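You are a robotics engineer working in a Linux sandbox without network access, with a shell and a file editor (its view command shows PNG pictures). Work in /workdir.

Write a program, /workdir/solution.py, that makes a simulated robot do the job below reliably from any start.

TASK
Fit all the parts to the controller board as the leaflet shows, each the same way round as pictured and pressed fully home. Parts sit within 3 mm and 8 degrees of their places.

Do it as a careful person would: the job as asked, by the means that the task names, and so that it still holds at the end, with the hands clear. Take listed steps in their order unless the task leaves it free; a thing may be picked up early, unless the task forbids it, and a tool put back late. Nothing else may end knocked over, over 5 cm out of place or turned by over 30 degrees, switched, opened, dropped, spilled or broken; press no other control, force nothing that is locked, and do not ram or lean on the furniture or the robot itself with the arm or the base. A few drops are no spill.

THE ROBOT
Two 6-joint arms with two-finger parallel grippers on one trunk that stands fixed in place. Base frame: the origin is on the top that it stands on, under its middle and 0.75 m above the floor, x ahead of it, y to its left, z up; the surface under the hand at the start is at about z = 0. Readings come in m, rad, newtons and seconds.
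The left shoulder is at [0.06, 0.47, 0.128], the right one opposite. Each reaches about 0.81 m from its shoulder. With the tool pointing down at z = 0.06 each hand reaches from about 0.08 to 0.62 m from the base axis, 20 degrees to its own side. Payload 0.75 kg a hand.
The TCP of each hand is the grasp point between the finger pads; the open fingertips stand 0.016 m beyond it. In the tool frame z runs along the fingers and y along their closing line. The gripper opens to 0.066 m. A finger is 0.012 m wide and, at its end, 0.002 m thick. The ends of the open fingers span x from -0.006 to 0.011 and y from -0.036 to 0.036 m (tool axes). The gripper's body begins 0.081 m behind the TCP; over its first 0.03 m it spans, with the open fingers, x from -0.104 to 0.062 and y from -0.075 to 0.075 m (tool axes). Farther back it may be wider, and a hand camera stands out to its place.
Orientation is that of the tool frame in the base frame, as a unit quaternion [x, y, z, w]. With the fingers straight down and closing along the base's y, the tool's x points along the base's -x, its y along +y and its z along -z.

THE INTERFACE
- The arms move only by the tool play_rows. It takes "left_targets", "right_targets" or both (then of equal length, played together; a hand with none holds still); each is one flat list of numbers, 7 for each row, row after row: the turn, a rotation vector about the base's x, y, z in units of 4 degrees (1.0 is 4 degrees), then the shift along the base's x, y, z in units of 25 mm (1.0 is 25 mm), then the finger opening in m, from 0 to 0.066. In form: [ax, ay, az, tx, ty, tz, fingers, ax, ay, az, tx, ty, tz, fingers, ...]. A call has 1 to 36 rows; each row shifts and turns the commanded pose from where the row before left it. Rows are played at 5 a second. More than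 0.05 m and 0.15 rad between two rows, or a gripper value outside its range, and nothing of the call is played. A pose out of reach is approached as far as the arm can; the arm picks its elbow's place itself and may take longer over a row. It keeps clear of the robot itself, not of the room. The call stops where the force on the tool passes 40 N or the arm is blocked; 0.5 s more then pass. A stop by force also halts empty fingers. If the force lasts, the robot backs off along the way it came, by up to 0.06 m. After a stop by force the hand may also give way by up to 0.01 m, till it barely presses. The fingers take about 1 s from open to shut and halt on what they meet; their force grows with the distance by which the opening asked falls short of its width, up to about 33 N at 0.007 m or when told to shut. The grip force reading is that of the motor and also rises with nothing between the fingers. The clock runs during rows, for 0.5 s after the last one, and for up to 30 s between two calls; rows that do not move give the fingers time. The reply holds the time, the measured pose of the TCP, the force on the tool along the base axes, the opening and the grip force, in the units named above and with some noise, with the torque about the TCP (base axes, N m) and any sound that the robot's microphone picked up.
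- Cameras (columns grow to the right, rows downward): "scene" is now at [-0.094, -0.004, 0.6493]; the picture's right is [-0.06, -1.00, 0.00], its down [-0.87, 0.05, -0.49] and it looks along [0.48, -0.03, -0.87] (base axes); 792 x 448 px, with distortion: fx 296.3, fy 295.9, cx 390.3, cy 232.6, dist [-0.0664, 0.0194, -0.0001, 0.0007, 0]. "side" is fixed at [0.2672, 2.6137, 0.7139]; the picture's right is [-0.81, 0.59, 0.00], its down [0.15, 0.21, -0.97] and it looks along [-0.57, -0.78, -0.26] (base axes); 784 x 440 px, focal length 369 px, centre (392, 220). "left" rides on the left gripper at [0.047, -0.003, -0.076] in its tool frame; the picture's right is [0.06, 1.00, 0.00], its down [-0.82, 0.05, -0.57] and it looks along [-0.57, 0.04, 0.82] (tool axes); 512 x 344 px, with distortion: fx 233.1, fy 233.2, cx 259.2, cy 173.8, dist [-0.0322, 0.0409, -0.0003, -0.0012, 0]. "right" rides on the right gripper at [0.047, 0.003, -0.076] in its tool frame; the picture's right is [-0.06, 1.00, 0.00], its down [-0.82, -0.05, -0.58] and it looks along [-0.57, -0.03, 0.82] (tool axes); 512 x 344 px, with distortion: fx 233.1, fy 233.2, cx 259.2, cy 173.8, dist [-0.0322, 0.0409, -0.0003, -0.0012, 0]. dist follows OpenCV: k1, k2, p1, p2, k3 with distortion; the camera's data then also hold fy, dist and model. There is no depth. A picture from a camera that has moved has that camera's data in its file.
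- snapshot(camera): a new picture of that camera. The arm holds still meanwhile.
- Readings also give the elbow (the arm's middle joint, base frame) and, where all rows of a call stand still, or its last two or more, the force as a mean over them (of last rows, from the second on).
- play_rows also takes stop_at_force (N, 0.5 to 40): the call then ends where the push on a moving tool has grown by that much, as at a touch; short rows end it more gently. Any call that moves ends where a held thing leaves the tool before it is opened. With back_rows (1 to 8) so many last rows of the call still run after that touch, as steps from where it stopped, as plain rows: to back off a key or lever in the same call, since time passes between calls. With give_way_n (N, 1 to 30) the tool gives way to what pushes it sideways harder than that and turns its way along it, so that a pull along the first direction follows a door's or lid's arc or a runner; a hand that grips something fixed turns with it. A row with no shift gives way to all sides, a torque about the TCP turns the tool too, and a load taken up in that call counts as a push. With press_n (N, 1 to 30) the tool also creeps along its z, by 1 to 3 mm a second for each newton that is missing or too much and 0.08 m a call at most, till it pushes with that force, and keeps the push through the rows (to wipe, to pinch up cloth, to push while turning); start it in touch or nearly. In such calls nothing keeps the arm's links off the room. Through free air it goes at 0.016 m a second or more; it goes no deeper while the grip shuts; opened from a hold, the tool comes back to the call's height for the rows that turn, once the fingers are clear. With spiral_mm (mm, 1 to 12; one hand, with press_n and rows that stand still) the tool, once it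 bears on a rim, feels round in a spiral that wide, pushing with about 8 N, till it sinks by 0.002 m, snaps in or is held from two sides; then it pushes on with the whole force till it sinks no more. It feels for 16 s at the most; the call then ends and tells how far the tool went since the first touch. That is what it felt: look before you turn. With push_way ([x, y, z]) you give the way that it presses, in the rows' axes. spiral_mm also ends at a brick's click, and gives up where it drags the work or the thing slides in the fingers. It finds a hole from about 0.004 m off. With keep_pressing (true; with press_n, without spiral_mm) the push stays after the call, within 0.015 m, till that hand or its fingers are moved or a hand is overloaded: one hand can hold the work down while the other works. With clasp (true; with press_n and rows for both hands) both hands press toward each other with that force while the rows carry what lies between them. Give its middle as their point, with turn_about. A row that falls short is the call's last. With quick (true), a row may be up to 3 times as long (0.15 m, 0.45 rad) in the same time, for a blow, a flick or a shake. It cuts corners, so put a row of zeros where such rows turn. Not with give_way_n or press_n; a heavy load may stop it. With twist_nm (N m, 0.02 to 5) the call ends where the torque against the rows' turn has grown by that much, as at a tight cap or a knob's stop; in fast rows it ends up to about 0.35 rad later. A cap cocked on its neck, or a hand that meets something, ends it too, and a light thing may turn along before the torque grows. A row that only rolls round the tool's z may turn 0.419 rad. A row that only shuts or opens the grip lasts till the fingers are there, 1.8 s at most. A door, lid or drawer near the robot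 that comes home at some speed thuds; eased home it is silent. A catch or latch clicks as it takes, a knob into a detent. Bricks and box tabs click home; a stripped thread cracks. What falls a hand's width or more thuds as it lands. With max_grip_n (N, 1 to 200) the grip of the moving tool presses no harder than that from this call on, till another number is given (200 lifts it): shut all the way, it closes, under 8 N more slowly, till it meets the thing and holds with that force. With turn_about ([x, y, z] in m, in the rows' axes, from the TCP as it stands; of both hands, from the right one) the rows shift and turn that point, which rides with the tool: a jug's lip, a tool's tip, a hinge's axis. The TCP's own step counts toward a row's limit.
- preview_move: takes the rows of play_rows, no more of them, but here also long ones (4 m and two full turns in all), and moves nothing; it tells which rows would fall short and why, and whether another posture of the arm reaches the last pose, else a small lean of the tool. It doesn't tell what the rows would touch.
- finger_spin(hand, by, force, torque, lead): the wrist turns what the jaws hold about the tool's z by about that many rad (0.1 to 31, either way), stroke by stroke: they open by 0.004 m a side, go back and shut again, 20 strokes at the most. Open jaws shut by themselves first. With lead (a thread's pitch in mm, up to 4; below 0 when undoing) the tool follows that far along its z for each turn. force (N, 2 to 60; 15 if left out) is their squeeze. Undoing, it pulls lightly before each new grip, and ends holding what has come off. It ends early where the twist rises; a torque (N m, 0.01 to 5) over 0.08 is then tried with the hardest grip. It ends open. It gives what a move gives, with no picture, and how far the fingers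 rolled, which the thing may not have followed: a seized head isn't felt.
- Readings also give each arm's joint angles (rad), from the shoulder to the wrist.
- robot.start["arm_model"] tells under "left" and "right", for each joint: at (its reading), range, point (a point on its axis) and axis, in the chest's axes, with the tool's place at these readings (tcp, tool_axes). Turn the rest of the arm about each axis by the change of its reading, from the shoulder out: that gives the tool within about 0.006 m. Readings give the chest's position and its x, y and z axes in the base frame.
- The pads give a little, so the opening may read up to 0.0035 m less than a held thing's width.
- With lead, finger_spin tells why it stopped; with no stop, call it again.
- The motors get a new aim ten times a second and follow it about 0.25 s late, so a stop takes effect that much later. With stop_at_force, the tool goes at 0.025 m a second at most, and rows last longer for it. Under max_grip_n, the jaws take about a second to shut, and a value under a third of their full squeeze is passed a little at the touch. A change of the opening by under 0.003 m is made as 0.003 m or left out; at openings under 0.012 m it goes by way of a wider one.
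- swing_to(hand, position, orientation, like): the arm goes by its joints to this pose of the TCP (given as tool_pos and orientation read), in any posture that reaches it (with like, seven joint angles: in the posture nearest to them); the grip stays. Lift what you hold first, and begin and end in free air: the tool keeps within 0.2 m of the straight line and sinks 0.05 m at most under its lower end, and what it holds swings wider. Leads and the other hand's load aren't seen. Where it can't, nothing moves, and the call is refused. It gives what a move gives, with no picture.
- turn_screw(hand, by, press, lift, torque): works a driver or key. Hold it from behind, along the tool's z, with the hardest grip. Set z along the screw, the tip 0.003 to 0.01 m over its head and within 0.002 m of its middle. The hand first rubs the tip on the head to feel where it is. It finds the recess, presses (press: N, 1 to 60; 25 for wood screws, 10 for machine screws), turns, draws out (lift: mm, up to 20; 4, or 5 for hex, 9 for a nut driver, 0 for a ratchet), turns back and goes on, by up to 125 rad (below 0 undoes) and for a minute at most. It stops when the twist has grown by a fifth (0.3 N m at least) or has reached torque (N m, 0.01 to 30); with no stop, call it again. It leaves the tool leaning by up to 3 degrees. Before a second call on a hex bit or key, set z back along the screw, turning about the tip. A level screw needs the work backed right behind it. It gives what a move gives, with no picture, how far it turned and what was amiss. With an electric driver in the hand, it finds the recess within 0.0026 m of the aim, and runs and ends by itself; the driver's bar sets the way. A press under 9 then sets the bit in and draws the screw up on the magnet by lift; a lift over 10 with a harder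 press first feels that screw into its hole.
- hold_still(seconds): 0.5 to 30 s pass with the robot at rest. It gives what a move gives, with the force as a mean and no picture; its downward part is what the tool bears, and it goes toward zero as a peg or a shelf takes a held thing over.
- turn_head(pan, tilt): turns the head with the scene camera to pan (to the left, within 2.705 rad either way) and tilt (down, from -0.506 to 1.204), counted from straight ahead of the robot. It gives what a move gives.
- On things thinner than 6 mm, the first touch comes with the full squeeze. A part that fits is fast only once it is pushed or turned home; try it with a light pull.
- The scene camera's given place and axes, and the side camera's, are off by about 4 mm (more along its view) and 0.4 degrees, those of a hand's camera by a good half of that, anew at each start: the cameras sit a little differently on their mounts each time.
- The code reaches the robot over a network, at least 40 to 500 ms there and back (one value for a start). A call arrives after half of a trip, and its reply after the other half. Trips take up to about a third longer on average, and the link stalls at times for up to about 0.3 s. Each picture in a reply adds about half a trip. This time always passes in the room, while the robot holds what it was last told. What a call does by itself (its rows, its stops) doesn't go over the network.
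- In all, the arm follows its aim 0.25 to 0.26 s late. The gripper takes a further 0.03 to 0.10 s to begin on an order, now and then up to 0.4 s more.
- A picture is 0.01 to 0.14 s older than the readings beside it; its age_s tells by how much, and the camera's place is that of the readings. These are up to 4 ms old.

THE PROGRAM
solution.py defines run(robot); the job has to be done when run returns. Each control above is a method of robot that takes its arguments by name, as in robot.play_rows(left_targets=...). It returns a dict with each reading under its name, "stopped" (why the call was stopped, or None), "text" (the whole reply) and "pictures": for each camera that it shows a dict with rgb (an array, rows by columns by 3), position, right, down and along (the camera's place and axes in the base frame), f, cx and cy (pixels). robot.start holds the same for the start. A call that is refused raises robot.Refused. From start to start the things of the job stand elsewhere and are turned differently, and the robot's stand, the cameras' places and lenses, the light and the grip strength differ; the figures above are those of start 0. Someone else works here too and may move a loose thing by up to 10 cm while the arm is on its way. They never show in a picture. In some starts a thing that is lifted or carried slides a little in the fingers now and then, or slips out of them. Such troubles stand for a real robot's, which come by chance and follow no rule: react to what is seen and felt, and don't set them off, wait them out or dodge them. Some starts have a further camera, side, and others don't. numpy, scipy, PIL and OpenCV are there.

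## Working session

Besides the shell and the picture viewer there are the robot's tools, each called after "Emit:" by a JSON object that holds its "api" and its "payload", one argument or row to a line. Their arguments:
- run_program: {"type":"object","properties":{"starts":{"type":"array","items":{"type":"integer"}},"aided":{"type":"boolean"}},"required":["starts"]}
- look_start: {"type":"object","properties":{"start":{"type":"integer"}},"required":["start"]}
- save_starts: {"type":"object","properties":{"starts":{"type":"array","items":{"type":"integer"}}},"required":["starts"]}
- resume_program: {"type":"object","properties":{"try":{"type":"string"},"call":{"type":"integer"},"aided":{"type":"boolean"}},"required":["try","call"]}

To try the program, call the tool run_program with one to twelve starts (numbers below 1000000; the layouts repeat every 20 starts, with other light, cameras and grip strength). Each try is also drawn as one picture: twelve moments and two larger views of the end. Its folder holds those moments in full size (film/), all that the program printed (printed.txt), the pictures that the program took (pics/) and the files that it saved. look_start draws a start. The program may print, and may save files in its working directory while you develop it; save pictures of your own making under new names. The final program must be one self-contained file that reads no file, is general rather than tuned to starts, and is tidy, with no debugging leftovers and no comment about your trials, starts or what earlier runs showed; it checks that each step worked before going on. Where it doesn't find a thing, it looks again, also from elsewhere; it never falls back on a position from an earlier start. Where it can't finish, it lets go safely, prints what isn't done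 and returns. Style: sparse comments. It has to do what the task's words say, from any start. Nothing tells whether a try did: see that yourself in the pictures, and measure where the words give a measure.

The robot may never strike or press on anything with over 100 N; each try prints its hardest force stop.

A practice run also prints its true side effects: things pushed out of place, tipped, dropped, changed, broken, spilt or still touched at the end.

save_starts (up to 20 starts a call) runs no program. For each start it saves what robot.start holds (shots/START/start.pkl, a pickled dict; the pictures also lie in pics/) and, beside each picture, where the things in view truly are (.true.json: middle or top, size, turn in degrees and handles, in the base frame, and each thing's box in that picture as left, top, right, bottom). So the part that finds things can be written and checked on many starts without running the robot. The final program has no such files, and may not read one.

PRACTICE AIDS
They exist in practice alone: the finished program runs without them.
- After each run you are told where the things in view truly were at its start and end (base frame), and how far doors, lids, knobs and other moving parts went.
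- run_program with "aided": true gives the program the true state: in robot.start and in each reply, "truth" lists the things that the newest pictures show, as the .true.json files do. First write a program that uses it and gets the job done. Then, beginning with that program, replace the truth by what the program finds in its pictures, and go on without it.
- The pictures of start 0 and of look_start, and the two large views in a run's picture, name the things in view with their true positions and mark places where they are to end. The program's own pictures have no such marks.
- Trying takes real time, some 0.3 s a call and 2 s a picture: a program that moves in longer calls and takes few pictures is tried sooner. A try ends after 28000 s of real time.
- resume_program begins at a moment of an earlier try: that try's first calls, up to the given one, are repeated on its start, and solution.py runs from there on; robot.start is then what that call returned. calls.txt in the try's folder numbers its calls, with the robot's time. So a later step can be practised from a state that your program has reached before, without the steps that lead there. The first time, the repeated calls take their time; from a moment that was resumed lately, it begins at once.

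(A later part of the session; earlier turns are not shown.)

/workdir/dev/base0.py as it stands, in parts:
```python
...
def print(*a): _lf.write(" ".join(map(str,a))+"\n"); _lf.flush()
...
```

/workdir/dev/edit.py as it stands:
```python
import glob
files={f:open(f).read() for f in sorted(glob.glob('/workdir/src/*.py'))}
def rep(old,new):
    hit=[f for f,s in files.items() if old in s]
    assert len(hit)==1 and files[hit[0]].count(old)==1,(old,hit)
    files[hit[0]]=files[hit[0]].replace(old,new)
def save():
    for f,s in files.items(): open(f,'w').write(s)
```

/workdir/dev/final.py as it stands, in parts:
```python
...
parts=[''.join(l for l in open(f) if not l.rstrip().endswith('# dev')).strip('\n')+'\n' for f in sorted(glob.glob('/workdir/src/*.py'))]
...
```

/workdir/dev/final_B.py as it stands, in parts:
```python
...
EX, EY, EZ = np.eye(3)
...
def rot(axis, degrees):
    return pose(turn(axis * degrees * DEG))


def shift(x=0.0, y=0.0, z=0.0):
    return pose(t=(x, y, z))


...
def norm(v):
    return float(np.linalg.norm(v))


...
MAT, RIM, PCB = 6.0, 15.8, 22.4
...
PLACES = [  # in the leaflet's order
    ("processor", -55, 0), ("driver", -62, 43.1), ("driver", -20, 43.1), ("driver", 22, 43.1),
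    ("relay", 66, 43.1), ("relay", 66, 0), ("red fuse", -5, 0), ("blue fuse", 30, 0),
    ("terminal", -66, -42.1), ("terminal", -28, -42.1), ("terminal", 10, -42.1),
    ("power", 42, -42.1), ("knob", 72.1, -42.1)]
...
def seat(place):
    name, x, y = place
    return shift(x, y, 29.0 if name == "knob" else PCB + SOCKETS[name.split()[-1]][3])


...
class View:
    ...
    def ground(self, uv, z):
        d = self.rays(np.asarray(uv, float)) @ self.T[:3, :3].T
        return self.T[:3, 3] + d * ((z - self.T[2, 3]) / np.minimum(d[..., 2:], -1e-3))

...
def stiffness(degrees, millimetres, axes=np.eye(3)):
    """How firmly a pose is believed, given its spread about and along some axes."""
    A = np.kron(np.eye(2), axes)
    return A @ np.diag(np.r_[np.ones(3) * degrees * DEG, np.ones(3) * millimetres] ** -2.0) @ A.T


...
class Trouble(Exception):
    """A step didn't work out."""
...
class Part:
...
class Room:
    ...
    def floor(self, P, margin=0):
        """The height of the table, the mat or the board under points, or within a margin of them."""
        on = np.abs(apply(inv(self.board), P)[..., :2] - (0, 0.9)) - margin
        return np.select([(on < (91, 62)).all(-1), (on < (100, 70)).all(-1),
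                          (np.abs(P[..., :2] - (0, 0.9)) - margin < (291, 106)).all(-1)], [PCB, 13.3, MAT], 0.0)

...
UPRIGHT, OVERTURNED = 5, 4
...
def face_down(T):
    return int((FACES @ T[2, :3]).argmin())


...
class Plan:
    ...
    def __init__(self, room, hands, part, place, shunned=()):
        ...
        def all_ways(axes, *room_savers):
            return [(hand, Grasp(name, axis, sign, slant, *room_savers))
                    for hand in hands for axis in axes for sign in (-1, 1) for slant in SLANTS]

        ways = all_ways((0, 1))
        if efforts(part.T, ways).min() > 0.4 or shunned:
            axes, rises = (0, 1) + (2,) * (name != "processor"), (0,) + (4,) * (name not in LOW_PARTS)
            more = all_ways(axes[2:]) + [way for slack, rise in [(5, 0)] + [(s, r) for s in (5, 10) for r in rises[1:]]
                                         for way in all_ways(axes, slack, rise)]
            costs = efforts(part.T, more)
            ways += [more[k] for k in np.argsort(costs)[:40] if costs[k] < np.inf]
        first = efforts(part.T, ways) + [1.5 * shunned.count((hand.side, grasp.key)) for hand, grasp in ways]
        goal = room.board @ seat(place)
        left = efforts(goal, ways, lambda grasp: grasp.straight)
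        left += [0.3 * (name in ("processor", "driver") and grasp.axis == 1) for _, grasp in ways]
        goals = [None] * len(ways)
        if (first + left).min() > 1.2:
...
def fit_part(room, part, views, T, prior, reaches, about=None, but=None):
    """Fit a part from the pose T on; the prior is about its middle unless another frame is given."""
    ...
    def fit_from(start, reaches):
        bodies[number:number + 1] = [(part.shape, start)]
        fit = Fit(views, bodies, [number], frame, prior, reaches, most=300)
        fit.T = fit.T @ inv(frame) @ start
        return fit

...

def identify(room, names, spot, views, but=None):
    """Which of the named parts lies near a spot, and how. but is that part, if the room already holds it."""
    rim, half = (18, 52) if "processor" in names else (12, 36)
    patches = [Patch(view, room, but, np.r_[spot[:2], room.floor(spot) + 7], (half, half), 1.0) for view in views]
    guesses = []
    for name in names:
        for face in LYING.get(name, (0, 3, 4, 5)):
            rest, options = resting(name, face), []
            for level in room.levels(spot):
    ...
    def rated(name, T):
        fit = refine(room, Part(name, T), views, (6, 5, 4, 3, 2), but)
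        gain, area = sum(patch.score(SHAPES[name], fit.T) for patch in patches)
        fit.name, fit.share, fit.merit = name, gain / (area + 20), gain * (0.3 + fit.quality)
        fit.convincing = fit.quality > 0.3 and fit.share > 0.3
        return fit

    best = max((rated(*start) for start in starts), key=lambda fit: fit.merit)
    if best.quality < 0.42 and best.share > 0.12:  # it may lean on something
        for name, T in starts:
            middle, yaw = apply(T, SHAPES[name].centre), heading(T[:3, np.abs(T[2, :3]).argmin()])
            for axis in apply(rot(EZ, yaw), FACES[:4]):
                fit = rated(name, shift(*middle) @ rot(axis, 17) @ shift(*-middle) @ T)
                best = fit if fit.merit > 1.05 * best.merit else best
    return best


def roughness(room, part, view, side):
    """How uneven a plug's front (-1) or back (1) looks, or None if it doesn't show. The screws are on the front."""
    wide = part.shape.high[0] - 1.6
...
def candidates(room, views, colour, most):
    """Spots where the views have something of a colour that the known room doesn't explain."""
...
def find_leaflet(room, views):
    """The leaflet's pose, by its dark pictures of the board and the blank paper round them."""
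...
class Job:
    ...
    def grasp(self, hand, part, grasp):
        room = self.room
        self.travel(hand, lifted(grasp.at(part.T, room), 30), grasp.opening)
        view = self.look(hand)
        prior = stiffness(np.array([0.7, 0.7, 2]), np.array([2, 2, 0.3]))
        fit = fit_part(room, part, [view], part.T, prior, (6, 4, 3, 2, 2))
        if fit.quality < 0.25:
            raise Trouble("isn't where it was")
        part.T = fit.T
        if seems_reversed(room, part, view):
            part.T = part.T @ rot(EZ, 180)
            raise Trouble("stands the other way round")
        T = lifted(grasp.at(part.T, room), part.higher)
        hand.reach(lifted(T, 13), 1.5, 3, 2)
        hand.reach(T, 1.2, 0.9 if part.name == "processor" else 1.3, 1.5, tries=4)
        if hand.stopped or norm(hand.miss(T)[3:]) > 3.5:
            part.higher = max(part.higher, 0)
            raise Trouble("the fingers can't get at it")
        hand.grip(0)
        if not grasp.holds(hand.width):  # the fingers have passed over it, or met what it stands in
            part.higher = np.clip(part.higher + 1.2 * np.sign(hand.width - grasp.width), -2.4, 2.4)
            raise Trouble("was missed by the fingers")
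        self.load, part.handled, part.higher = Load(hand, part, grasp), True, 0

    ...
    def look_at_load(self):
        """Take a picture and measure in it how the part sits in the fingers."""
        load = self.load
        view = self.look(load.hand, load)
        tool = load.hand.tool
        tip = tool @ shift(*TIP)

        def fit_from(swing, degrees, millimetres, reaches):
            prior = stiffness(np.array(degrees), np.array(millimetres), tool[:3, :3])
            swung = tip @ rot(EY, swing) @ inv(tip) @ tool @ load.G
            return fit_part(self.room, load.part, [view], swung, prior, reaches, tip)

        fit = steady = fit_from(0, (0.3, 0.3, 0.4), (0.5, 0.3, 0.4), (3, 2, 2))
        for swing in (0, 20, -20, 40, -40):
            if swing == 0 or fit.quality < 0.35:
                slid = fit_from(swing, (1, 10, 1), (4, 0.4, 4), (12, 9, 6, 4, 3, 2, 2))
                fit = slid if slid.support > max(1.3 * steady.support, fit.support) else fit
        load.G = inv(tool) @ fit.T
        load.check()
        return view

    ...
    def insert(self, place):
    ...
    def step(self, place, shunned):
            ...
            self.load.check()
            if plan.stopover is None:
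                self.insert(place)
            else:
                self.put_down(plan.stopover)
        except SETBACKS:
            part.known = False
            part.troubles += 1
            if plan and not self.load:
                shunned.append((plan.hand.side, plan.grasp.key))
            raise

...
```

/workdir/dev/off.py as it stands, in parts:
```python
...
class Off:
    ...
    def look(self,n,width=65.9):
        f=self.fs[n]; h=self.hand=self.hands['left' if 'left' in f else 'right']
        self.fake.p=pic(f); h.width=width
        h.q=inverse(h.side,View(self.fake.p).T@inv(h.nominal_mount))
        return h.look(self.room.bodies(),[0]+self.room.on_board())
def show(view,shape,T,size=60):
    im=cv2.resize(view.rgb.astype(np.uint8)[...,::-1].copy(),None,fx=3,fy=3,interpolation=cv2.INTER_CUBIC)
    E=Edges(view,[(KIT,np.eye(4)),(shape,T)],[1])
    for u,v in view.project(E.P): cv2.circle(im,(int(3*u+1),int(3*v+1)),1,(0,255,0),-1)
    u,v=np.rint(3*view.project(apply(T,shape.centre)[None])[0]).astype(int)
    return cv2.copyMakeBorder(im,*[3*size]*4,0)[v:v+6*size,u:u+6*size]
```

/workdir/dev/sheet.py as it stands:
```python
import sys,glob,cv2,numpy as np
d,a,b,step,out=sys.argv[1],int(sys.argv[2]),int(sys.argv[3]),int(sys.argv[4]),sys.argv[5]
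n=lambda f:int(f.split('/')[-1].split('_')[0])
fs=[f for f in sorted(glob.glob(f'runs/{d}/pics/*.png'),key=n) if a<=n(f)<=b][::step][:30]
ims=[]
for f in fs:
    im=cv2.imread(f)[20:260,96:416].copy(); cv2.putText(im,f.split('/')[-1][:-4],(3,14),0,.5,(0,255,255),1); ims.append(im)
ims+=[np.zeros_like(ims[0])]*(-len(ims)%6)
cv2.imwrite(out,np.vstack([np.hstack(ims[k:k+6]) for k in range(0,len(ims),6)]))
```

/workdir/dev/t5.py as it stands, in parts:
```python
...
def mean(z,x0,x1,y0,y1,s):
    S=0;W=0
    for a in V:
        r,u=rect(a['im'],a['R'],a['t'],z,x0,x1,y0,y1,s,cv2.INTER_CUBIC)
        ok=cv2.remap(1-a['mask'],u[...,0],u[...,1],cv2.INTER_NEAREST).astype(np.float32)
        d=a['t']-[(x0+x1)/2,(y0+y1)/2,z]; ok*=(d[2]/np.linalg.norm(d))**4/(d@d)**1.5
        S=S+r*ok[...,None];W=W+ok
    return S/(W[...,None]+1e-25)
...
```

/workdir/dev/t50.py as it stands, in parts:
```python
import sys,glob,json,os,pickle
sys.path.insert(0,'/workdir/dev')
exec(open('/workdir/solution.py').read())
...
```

View /tmp/o1.png

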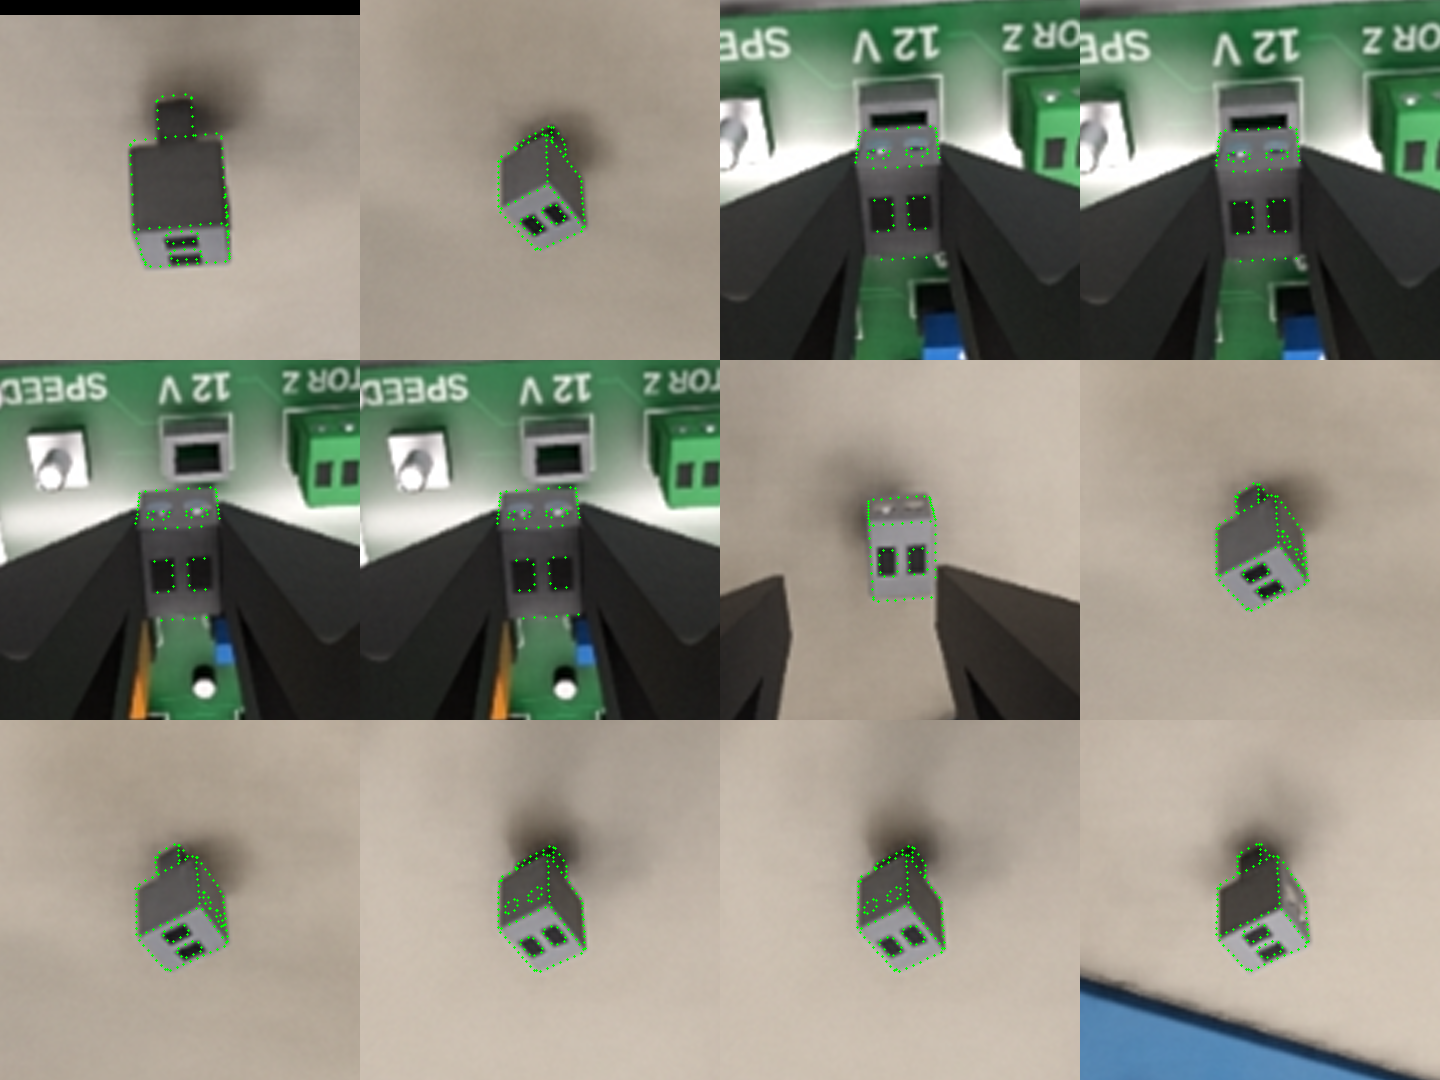

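View /tmp/o2.png

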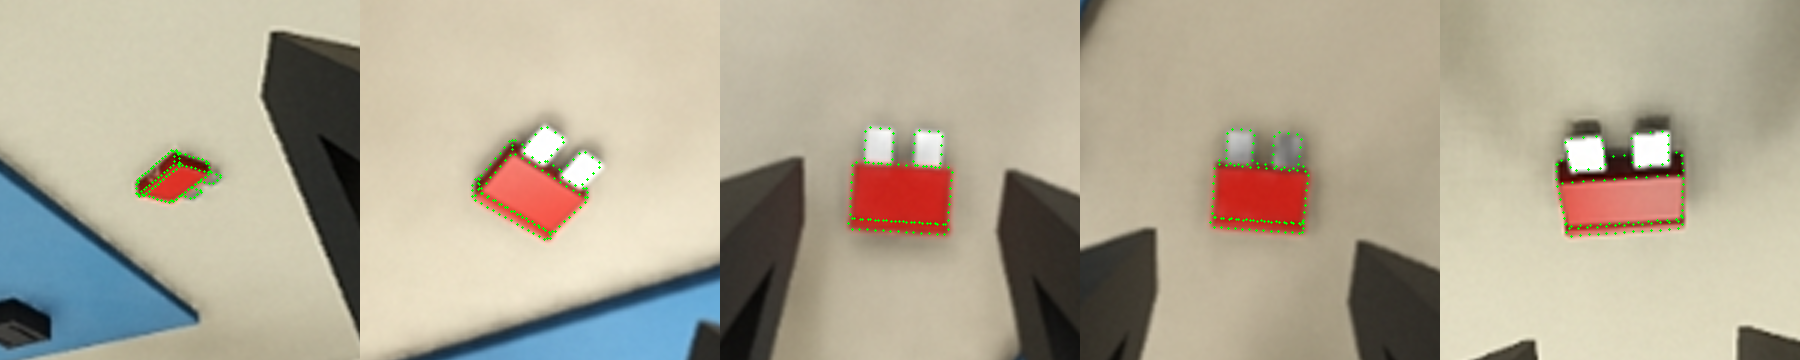

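```bash
cd /workdir; export OMP_NUM_THREADS=1; cp -r src dev/src_046; grep -n "# dev" src/j_job.py | head -30; cd dev; cat > /tmp/ed.py <<'E'
import sys; sys.path.insert(0,'/workdir/dev')
from edit import *
rep('''def identify(room, names, spot, views, but=None):''','''END_OVER_END = shift(z=6.2) @ rot(EY, 180) @ shift(z=-6.2)


def blades_opposite(room, part, T, views, margin, but=None):
    """Whether a fuse's blades show at the other end of its body than the pose T has them."""
    thought, turned = (fit_part(room, part, views, pose, stiffness(1, 1), (4, 3, 2, 2), but=but).support
                       for pose in (T, T @ END_OVER_END))
    return turned > margin * thought


def identify(room, names, spot, views, but=None):'''.replace('views, pose,','views, way,').replace('for pose in','for way in'))
rep('''        fit.convincing = fit.quality > 0.3 and fit.share > 0.3
''','''        faint = name == "power" and fit.quality > 0.45  # its grey is much like the table's in shade
        fit.convincing = fit.quality > 0.3 and fit.share > (0.16 if faint else 0.3)
''')
rep('''                best = fit if fit.merit > 1.05 * best.merit else best
    return best
''','''                best = fit if fit.merit > 1.05 * best.merit else best
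    if "fuse" in best.name and face_down(best.T) != UPRIGHT:
        if blades_opposite(room, Part(best.name, best.T), best.T, views, 1.08, but):
            best.T = best.T @ END_OVER_END
    return best
''')
rep('''            raise Trouble("stands the other way round")
''','''            raise Trouble("stands the other way round")
        if "fuse" in part.name and face_down(part.T) != UPRIGHT and blades_opposite(room, part, part.T, [view], 1.2):
            part.T = part.T @ END_OVER_END
            raise Trouble("lies the other way round")
''')
rep('''        for swing in (0, 20, -20, 40, -40):
            if swing == 0 or fit.quality < 0.35:
                slid = fit_from(swing, (1, 10, 1), (4, 0.4, 4), (12, 9, 6, 4, 3, 2, 2))
                fit = slid if slid.support > max(1.3 * steady.support, fit.support) else fit
''','''        bar = 1.3 * steady.support
        for swing in (0, 20, -20, 40, -40):
            if swing == 0 or fit.quality < 0.35:
                slid = fit_from(swing, (1, 10, 1), (4, 0.4, 4), (12, 9, 6, 4, 3, 2, 2))
                fit = slid if slid.support > max(bar, fit.support) else fit
                bar = max(bar, 1.25 * slid.support) if swing == 0 else bar
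''')
rep('''            if plan and not self.load:
''','''            if plan and (not self.load or part.troubles > 1):
''')
save()
E
python3 /tmp/ed.py; cd ..; python3 dev/final.py; diff solution.py dev/final_B.py | grep -c '^[<>]'; grep -n -A12 "def put_down" src/j_job.py
cat > /tmp/t3.py <<'E'
import sys; sys.path.insert(0,'/workdir/dev')
from off import *
ims=[]
for d in sys.argv[2:]:
    o=Off(d); room=o.room; calls={int(l.split()[0]):l for l in open(f'/workdir/runs/{d}/calls.txt') if l[0].isdigit()}
    k=0
    for n,f in list(o.fs.items())[22:]:
        im=cv2.imread(f).astype(np.float32); b,g,r=im[20:125,215:300].transpose(2,0,1)
        for name,m in (('red fuse',(r>2*g)&(r>2*b)&(r>110)),('blue fuse',(b>2.6*r)&(b>1.35*g)&(b>170))):
            if not 250<m.sum()<1300 or n<300 or k>=6: continue
            v=o.look(n,29); c=np.argwhere(m).mean(0)[::-1]+(215,20); spot=v.ground(c,5)
            if room.floor(spot)>MAT or norm(spot-v.T[:3,3])>170: continue
            S.blades_opposite,keep=(lambda *a,**k:False),S.blades_opposite
            fit=identify(room,[name],spot,[v]); S.blades_opposite=keep
            if fit.quality<0.45 or face_down(fit.T) not in (2,3): continue
            part=Part(name,fit.T); k+=1
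            fs=[fit_part(room,part,[v],fit.T@F,stiffness(1,1),(4,3,2,2)) for F in (np.eye(4),END_OVER_END)]
            best=max(fs,key=lambda f:f.support); im2=cv2.resize(show(v,part.shape,best.T,36),(190,190))
            cv2.putText(im2,'%s %d %.2f'%(d[-4:],n,fs[0].support/fs[1].support),(2,13),0,.5,(0,255,255),1); ims.append(im2)
ims+=[0*ims[0]]*(-len(ims)%10)
cv2.imwrite(sys.argv[1],np.vstack([np.hstack(ims[k:k+10]) for k in range(0,len(ims),10)]))
E
timeout 200 python3 /tmp/t3.py /tmp/g1.png 046_start4001 046_start4103 046_start4205 046_start4307 046_start4408 046_start4509 & timeout 200 python3 /tmp/t3.py /tmp/g2.png 046_start4610 046_start4711 046_start4812 046_start5000 044_start2012 044_start2618; wait; python3 -c "
import cv2,numpy as np
cv2.imwrite('/tmp/g.png',np.vstack([cv2.imread('/tmp/g1.png'),cv2.imread('/tmp/g2.png')]))"
```

```text
76:        if free < 0.6 or via_x is not None: log('    route', hand.side, 'free', float(free), via_x, 'q', goal)  # dev
122:            log('    board search', fit.quality, far.quality, gap(fit.T, room.board) * S6)  # dev
172:            log('  examine', names, spot, count, fit.name, 'q', fit.quality, 'share', float(fit.share), 'face', face_down(fit.T), vs_truth(Part(fit.name, fit.T), fit.T))  # dev
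173:            show(tag('exam'), views[-1], self.room, part or Part(fit.name, fit.T), fit.T)  # dev
240:        log('  screws %.3f %.3f' % (front, back), vs_truth(part, part.T))  # dev
241:        for view in views: show(tag('screw%d' % views.index(view)), view, self.room, part, part.T, 70)  # dev
253:        log('  seen', fit.quality, 'kit', view.fit.quality, 'moved', apply(fit.T, part.shape.centre) - part.middle, vs_truth(part, fit.T))  # dev
254:        show(tag('pick'), view, room, part, fit.T)  # dev
268:        log('  gripped', float(hand.width), 'of', float(grasp.width), 'miss', hand.miss(T) * S6)  # dev
281:        log('  pull', hand.miss(T)[3:], hand.force, outward)  # dev
291:            log('  lever', angle, hand.miss(T) * S6, hand.force, float(hand.width))  # dev
316:        log('  drag', way, hand.miss(shift(*way) @ T)[3:], hand.force)  # dev
338:        log('  in hand', steady.quality, 'SLID' if fit is not steady else '', fit.quality, gap(inv(tool) @ fit.T, load.G) * S6, vs_truth(load.part, fit.T))  # dev
339:        show(tag('hand'), view, self.room, load.part, fit.T)  # dev
363:        log('  put', fit.quality, fit.level, 'moved', gap(fit.T, part.T) * S6, vs_truth(part, fit.T))  # dev
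364:        show(tag('put'), view, room, part, fit.T)  # dev
383:        checkpoint(self, place=place)  # dev
401:            log('      after', force, gap(hand.tool @ self.load.G, room.board @ seat(place))[3:], hand.force.round(0))  # dev
407:        log('  DONE', part.name, snapped, fit.quality, gap(fit.T, part.T) * S6, vs_truth(part, part.T))  # dev
408:        show(tag('done'), view, room, part, fit.T)  # dev
466:            checkpoint(self, place=place)  # dev
468:            log('PLAN', place, part.middle, 'face', face_down(part.T), 'cost', float(plan.cost), plan.hand.side, plan.grasp.key, None if plan.stopover is None else plan.stopover[:3, 3], 'call', ROBOT.n)  # dev
506:                    log('TROUBLE', str(trouble)[:90], 'call', ROBOT.n)  # dev
25
355:    def put_down(self, goal):
356-        room, load, hand, part = self.room, self.load, self.load.hand, self.load.part
357-        self.travel(hand, lifted(goal, 25) @ inv(load.G), load=load)
358-        self.look_at_load()
359-        if effort(hand, lifted(goal, 5) @ inv(load.G), hand.width, Obstacles(room, part)) == np.inf:
360-            raise Trouble("has shifted in the fingers")
361-        in_holder = goal[2, 3] == RIM
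362-        hand.reach(lifted(goal, 9) @ inv(load.G), 1.2 if in_holder else 4, 3, 2)
363-        hand.reach(lifted(goal, -1.2) @ inv(load.G), 4, 1.7, 2)
364-        part.T, part.known = laid_flat(room, part.name, hand.tool @ load.G), False
365-        view = self.let_go()
366-        ways = [part.T] + [part.T @ rot(EZ, 180)] * (part.name == "processor")
367-        fit = max((refine(room, Part(part.name, T), [view], but=part) for T in ways), key=lambda fit: fit.support)
```

View /tmp/g.png

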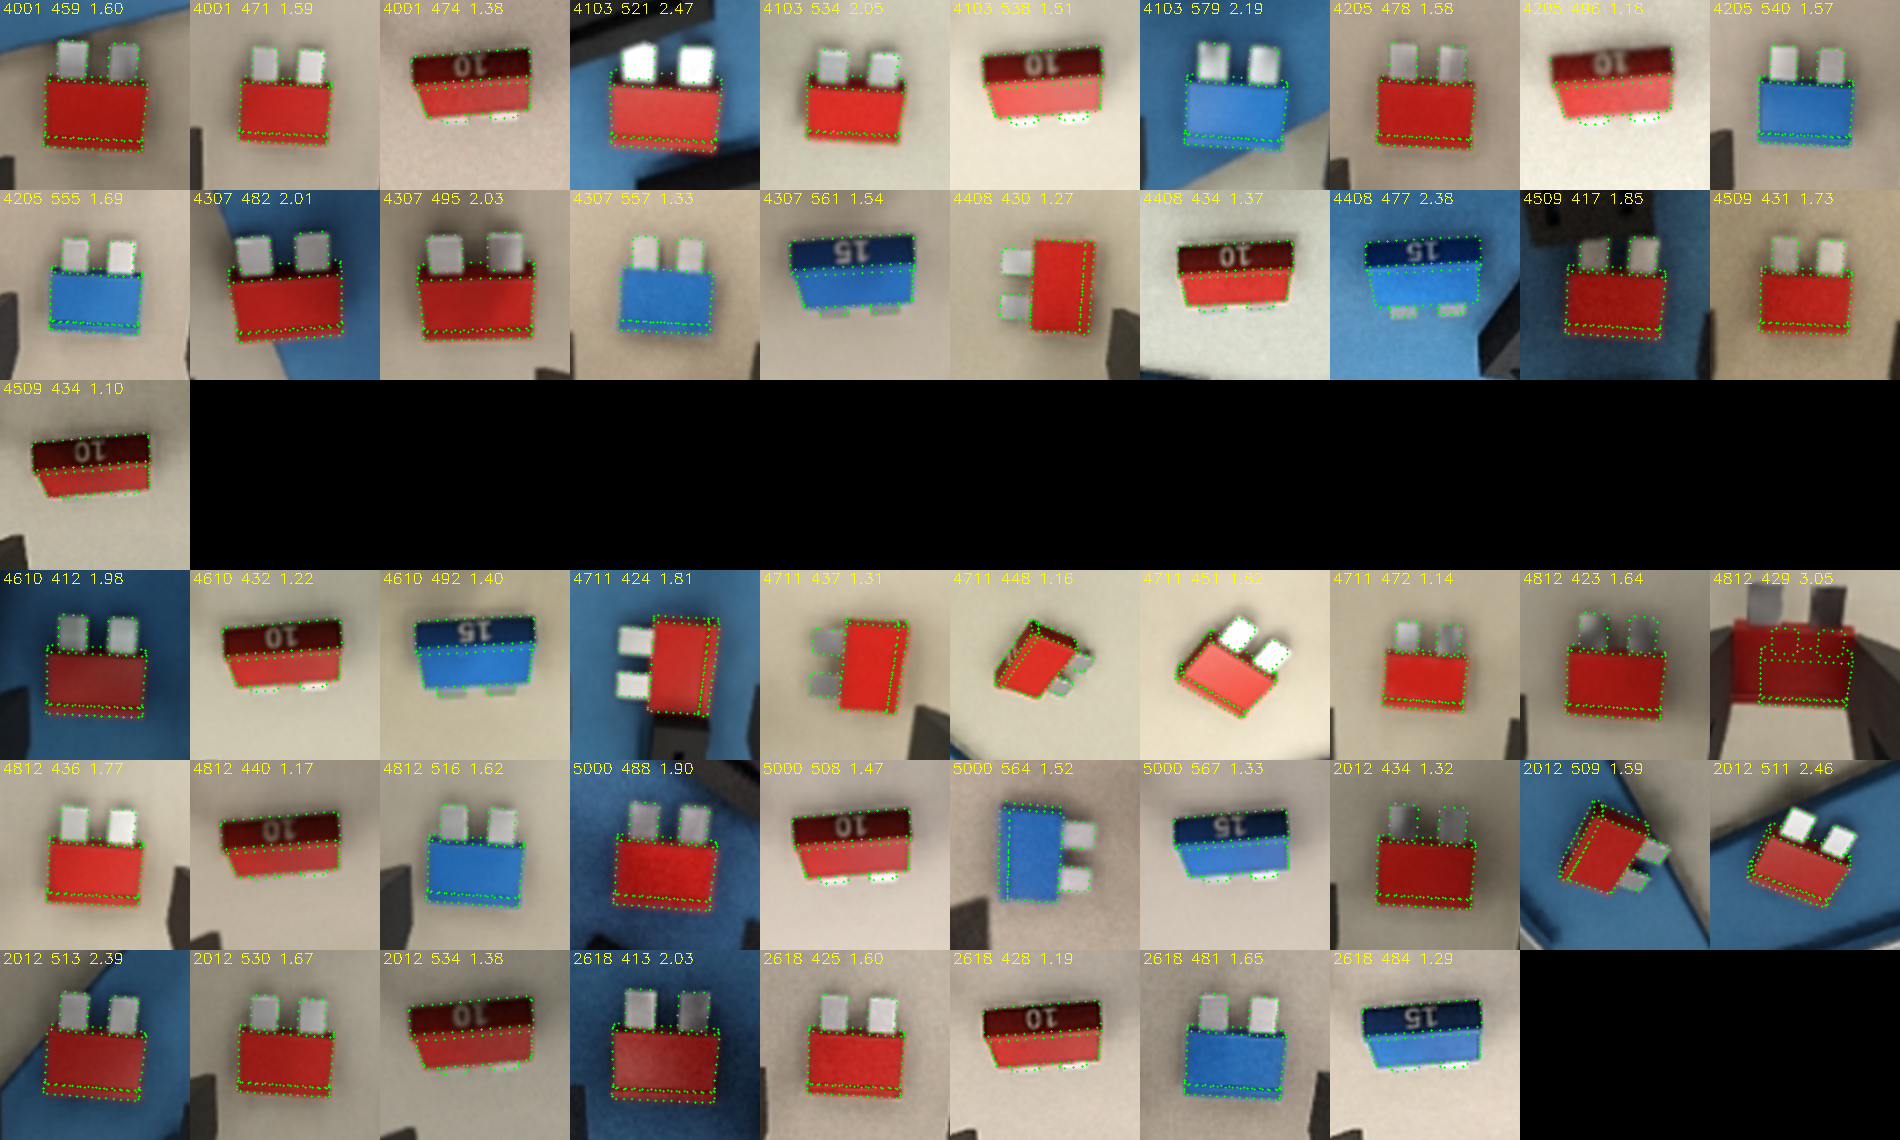

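```bash
cd /workdir; export OMP_NUM_THREADS=1; sed -i 's/part.T, \[view\], 1.2):/part.T, [view], 1.15):/' src/j_job.py; python3 dev/final.py
cat > /tmp/t4.py <<'E'
import sys; sys.path.insert(0,'/workdir/dev')
from off import *
d=sys.argv[1]; o=Off(d); room=o.room
ns=list(o.fs); print([(n,o.fs[n][-9:-8]) for n in ns if n>int(sys.argv[2])][:75])
views=[o.look(n) for n in ns[:22]]
room.leaflet=find_leaflet(room,views)
for pl in PLACES[:11]:
    q=Part(pl[0],seat(pl)); q.place=pl; room.parts.append(q)
room.parts.append(Part('knob',shift(*map(float,sys.argv[5].split(',')))))
for a,b in [map(int,w.split('-')) for w in sys.argv[3].split(',')]:
    vs=[o.look(n) for n in ns if a<=n<=b]
    print(a,b,len(vs),[s[:2].round().tolist() for s in candidates(room,vs,'grey',8)])
E
python3 dev/sheet.py 046_start4205 740 1330 7 /tmp/s1.png; python3 dev/sheet.py 046_start5000 1020 1275 4 /tmp/s2.png
python3 /tmp/t4.py 046_start5000 900 924-1023 x 146,-99,6
```

```text
[(901, 'r'), (903, 'r'), (905, 'r'), (907, 'r'), (910, 'r'), (912, 'r'), (915, 'r'), (917, 'r'), (919, 'r'), (924, 'r'), (926, 'r'), (928, 'r'), (930, 'r'), (932, 'r'), (934, 'r'), (936, 'r'), (938, 'r'), (940, 'r'), (942, 'r'), (944, 'r'), (946, 'r'), (948, 'r'), (950, 'r'), (953, '_'), (955, '_'), (958, '_'), (960, '_'), (962, '_'), (964, '_'), (966, '_'), (968, '_'), (970, '_'), (972, '_'), (974, '_'), (977, 'r'), (979, 'r'), (981, 'r'), (983, 'r'), (985, 'r'), (987, 'r'), (989, 'r'), (991, 'r'), (993, 'r'), (995, 'r'), (998, 'r'), (1000, 'r'), (1002, 'r'), (1004, 'r'), (1006, 'r'), (1009, 'r'), (1011, 'r'), (1013, 'r'), (1015, 'r'), (1017, 'r'), (1019, 'r'), (1021, 'r'), (1023, 'r'), (1025, 'r'), (1028, 'r'), (1032, 'r'), (1035, 'r'), (1037, 'r'), (1039, 'r'), (1041, 'r'), (1043, 'r'), (1045, 'r'), (1047, 'r'), (1049, 'r'),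 (1051, 'r'), (1053, 'r'), (1055, 'r'), (1057, 'r'), (1059, 'r'), (1061, 'r'), (1064, '_')]
924 1023 48 [[282.0, 153.0], [288.0, 171.0], [294.0, 201.0], [279.0, 186.0], [270.0, 171.0], [270.0, 201.0], [261.0, 186.0], [252.0, 201.0]]
```

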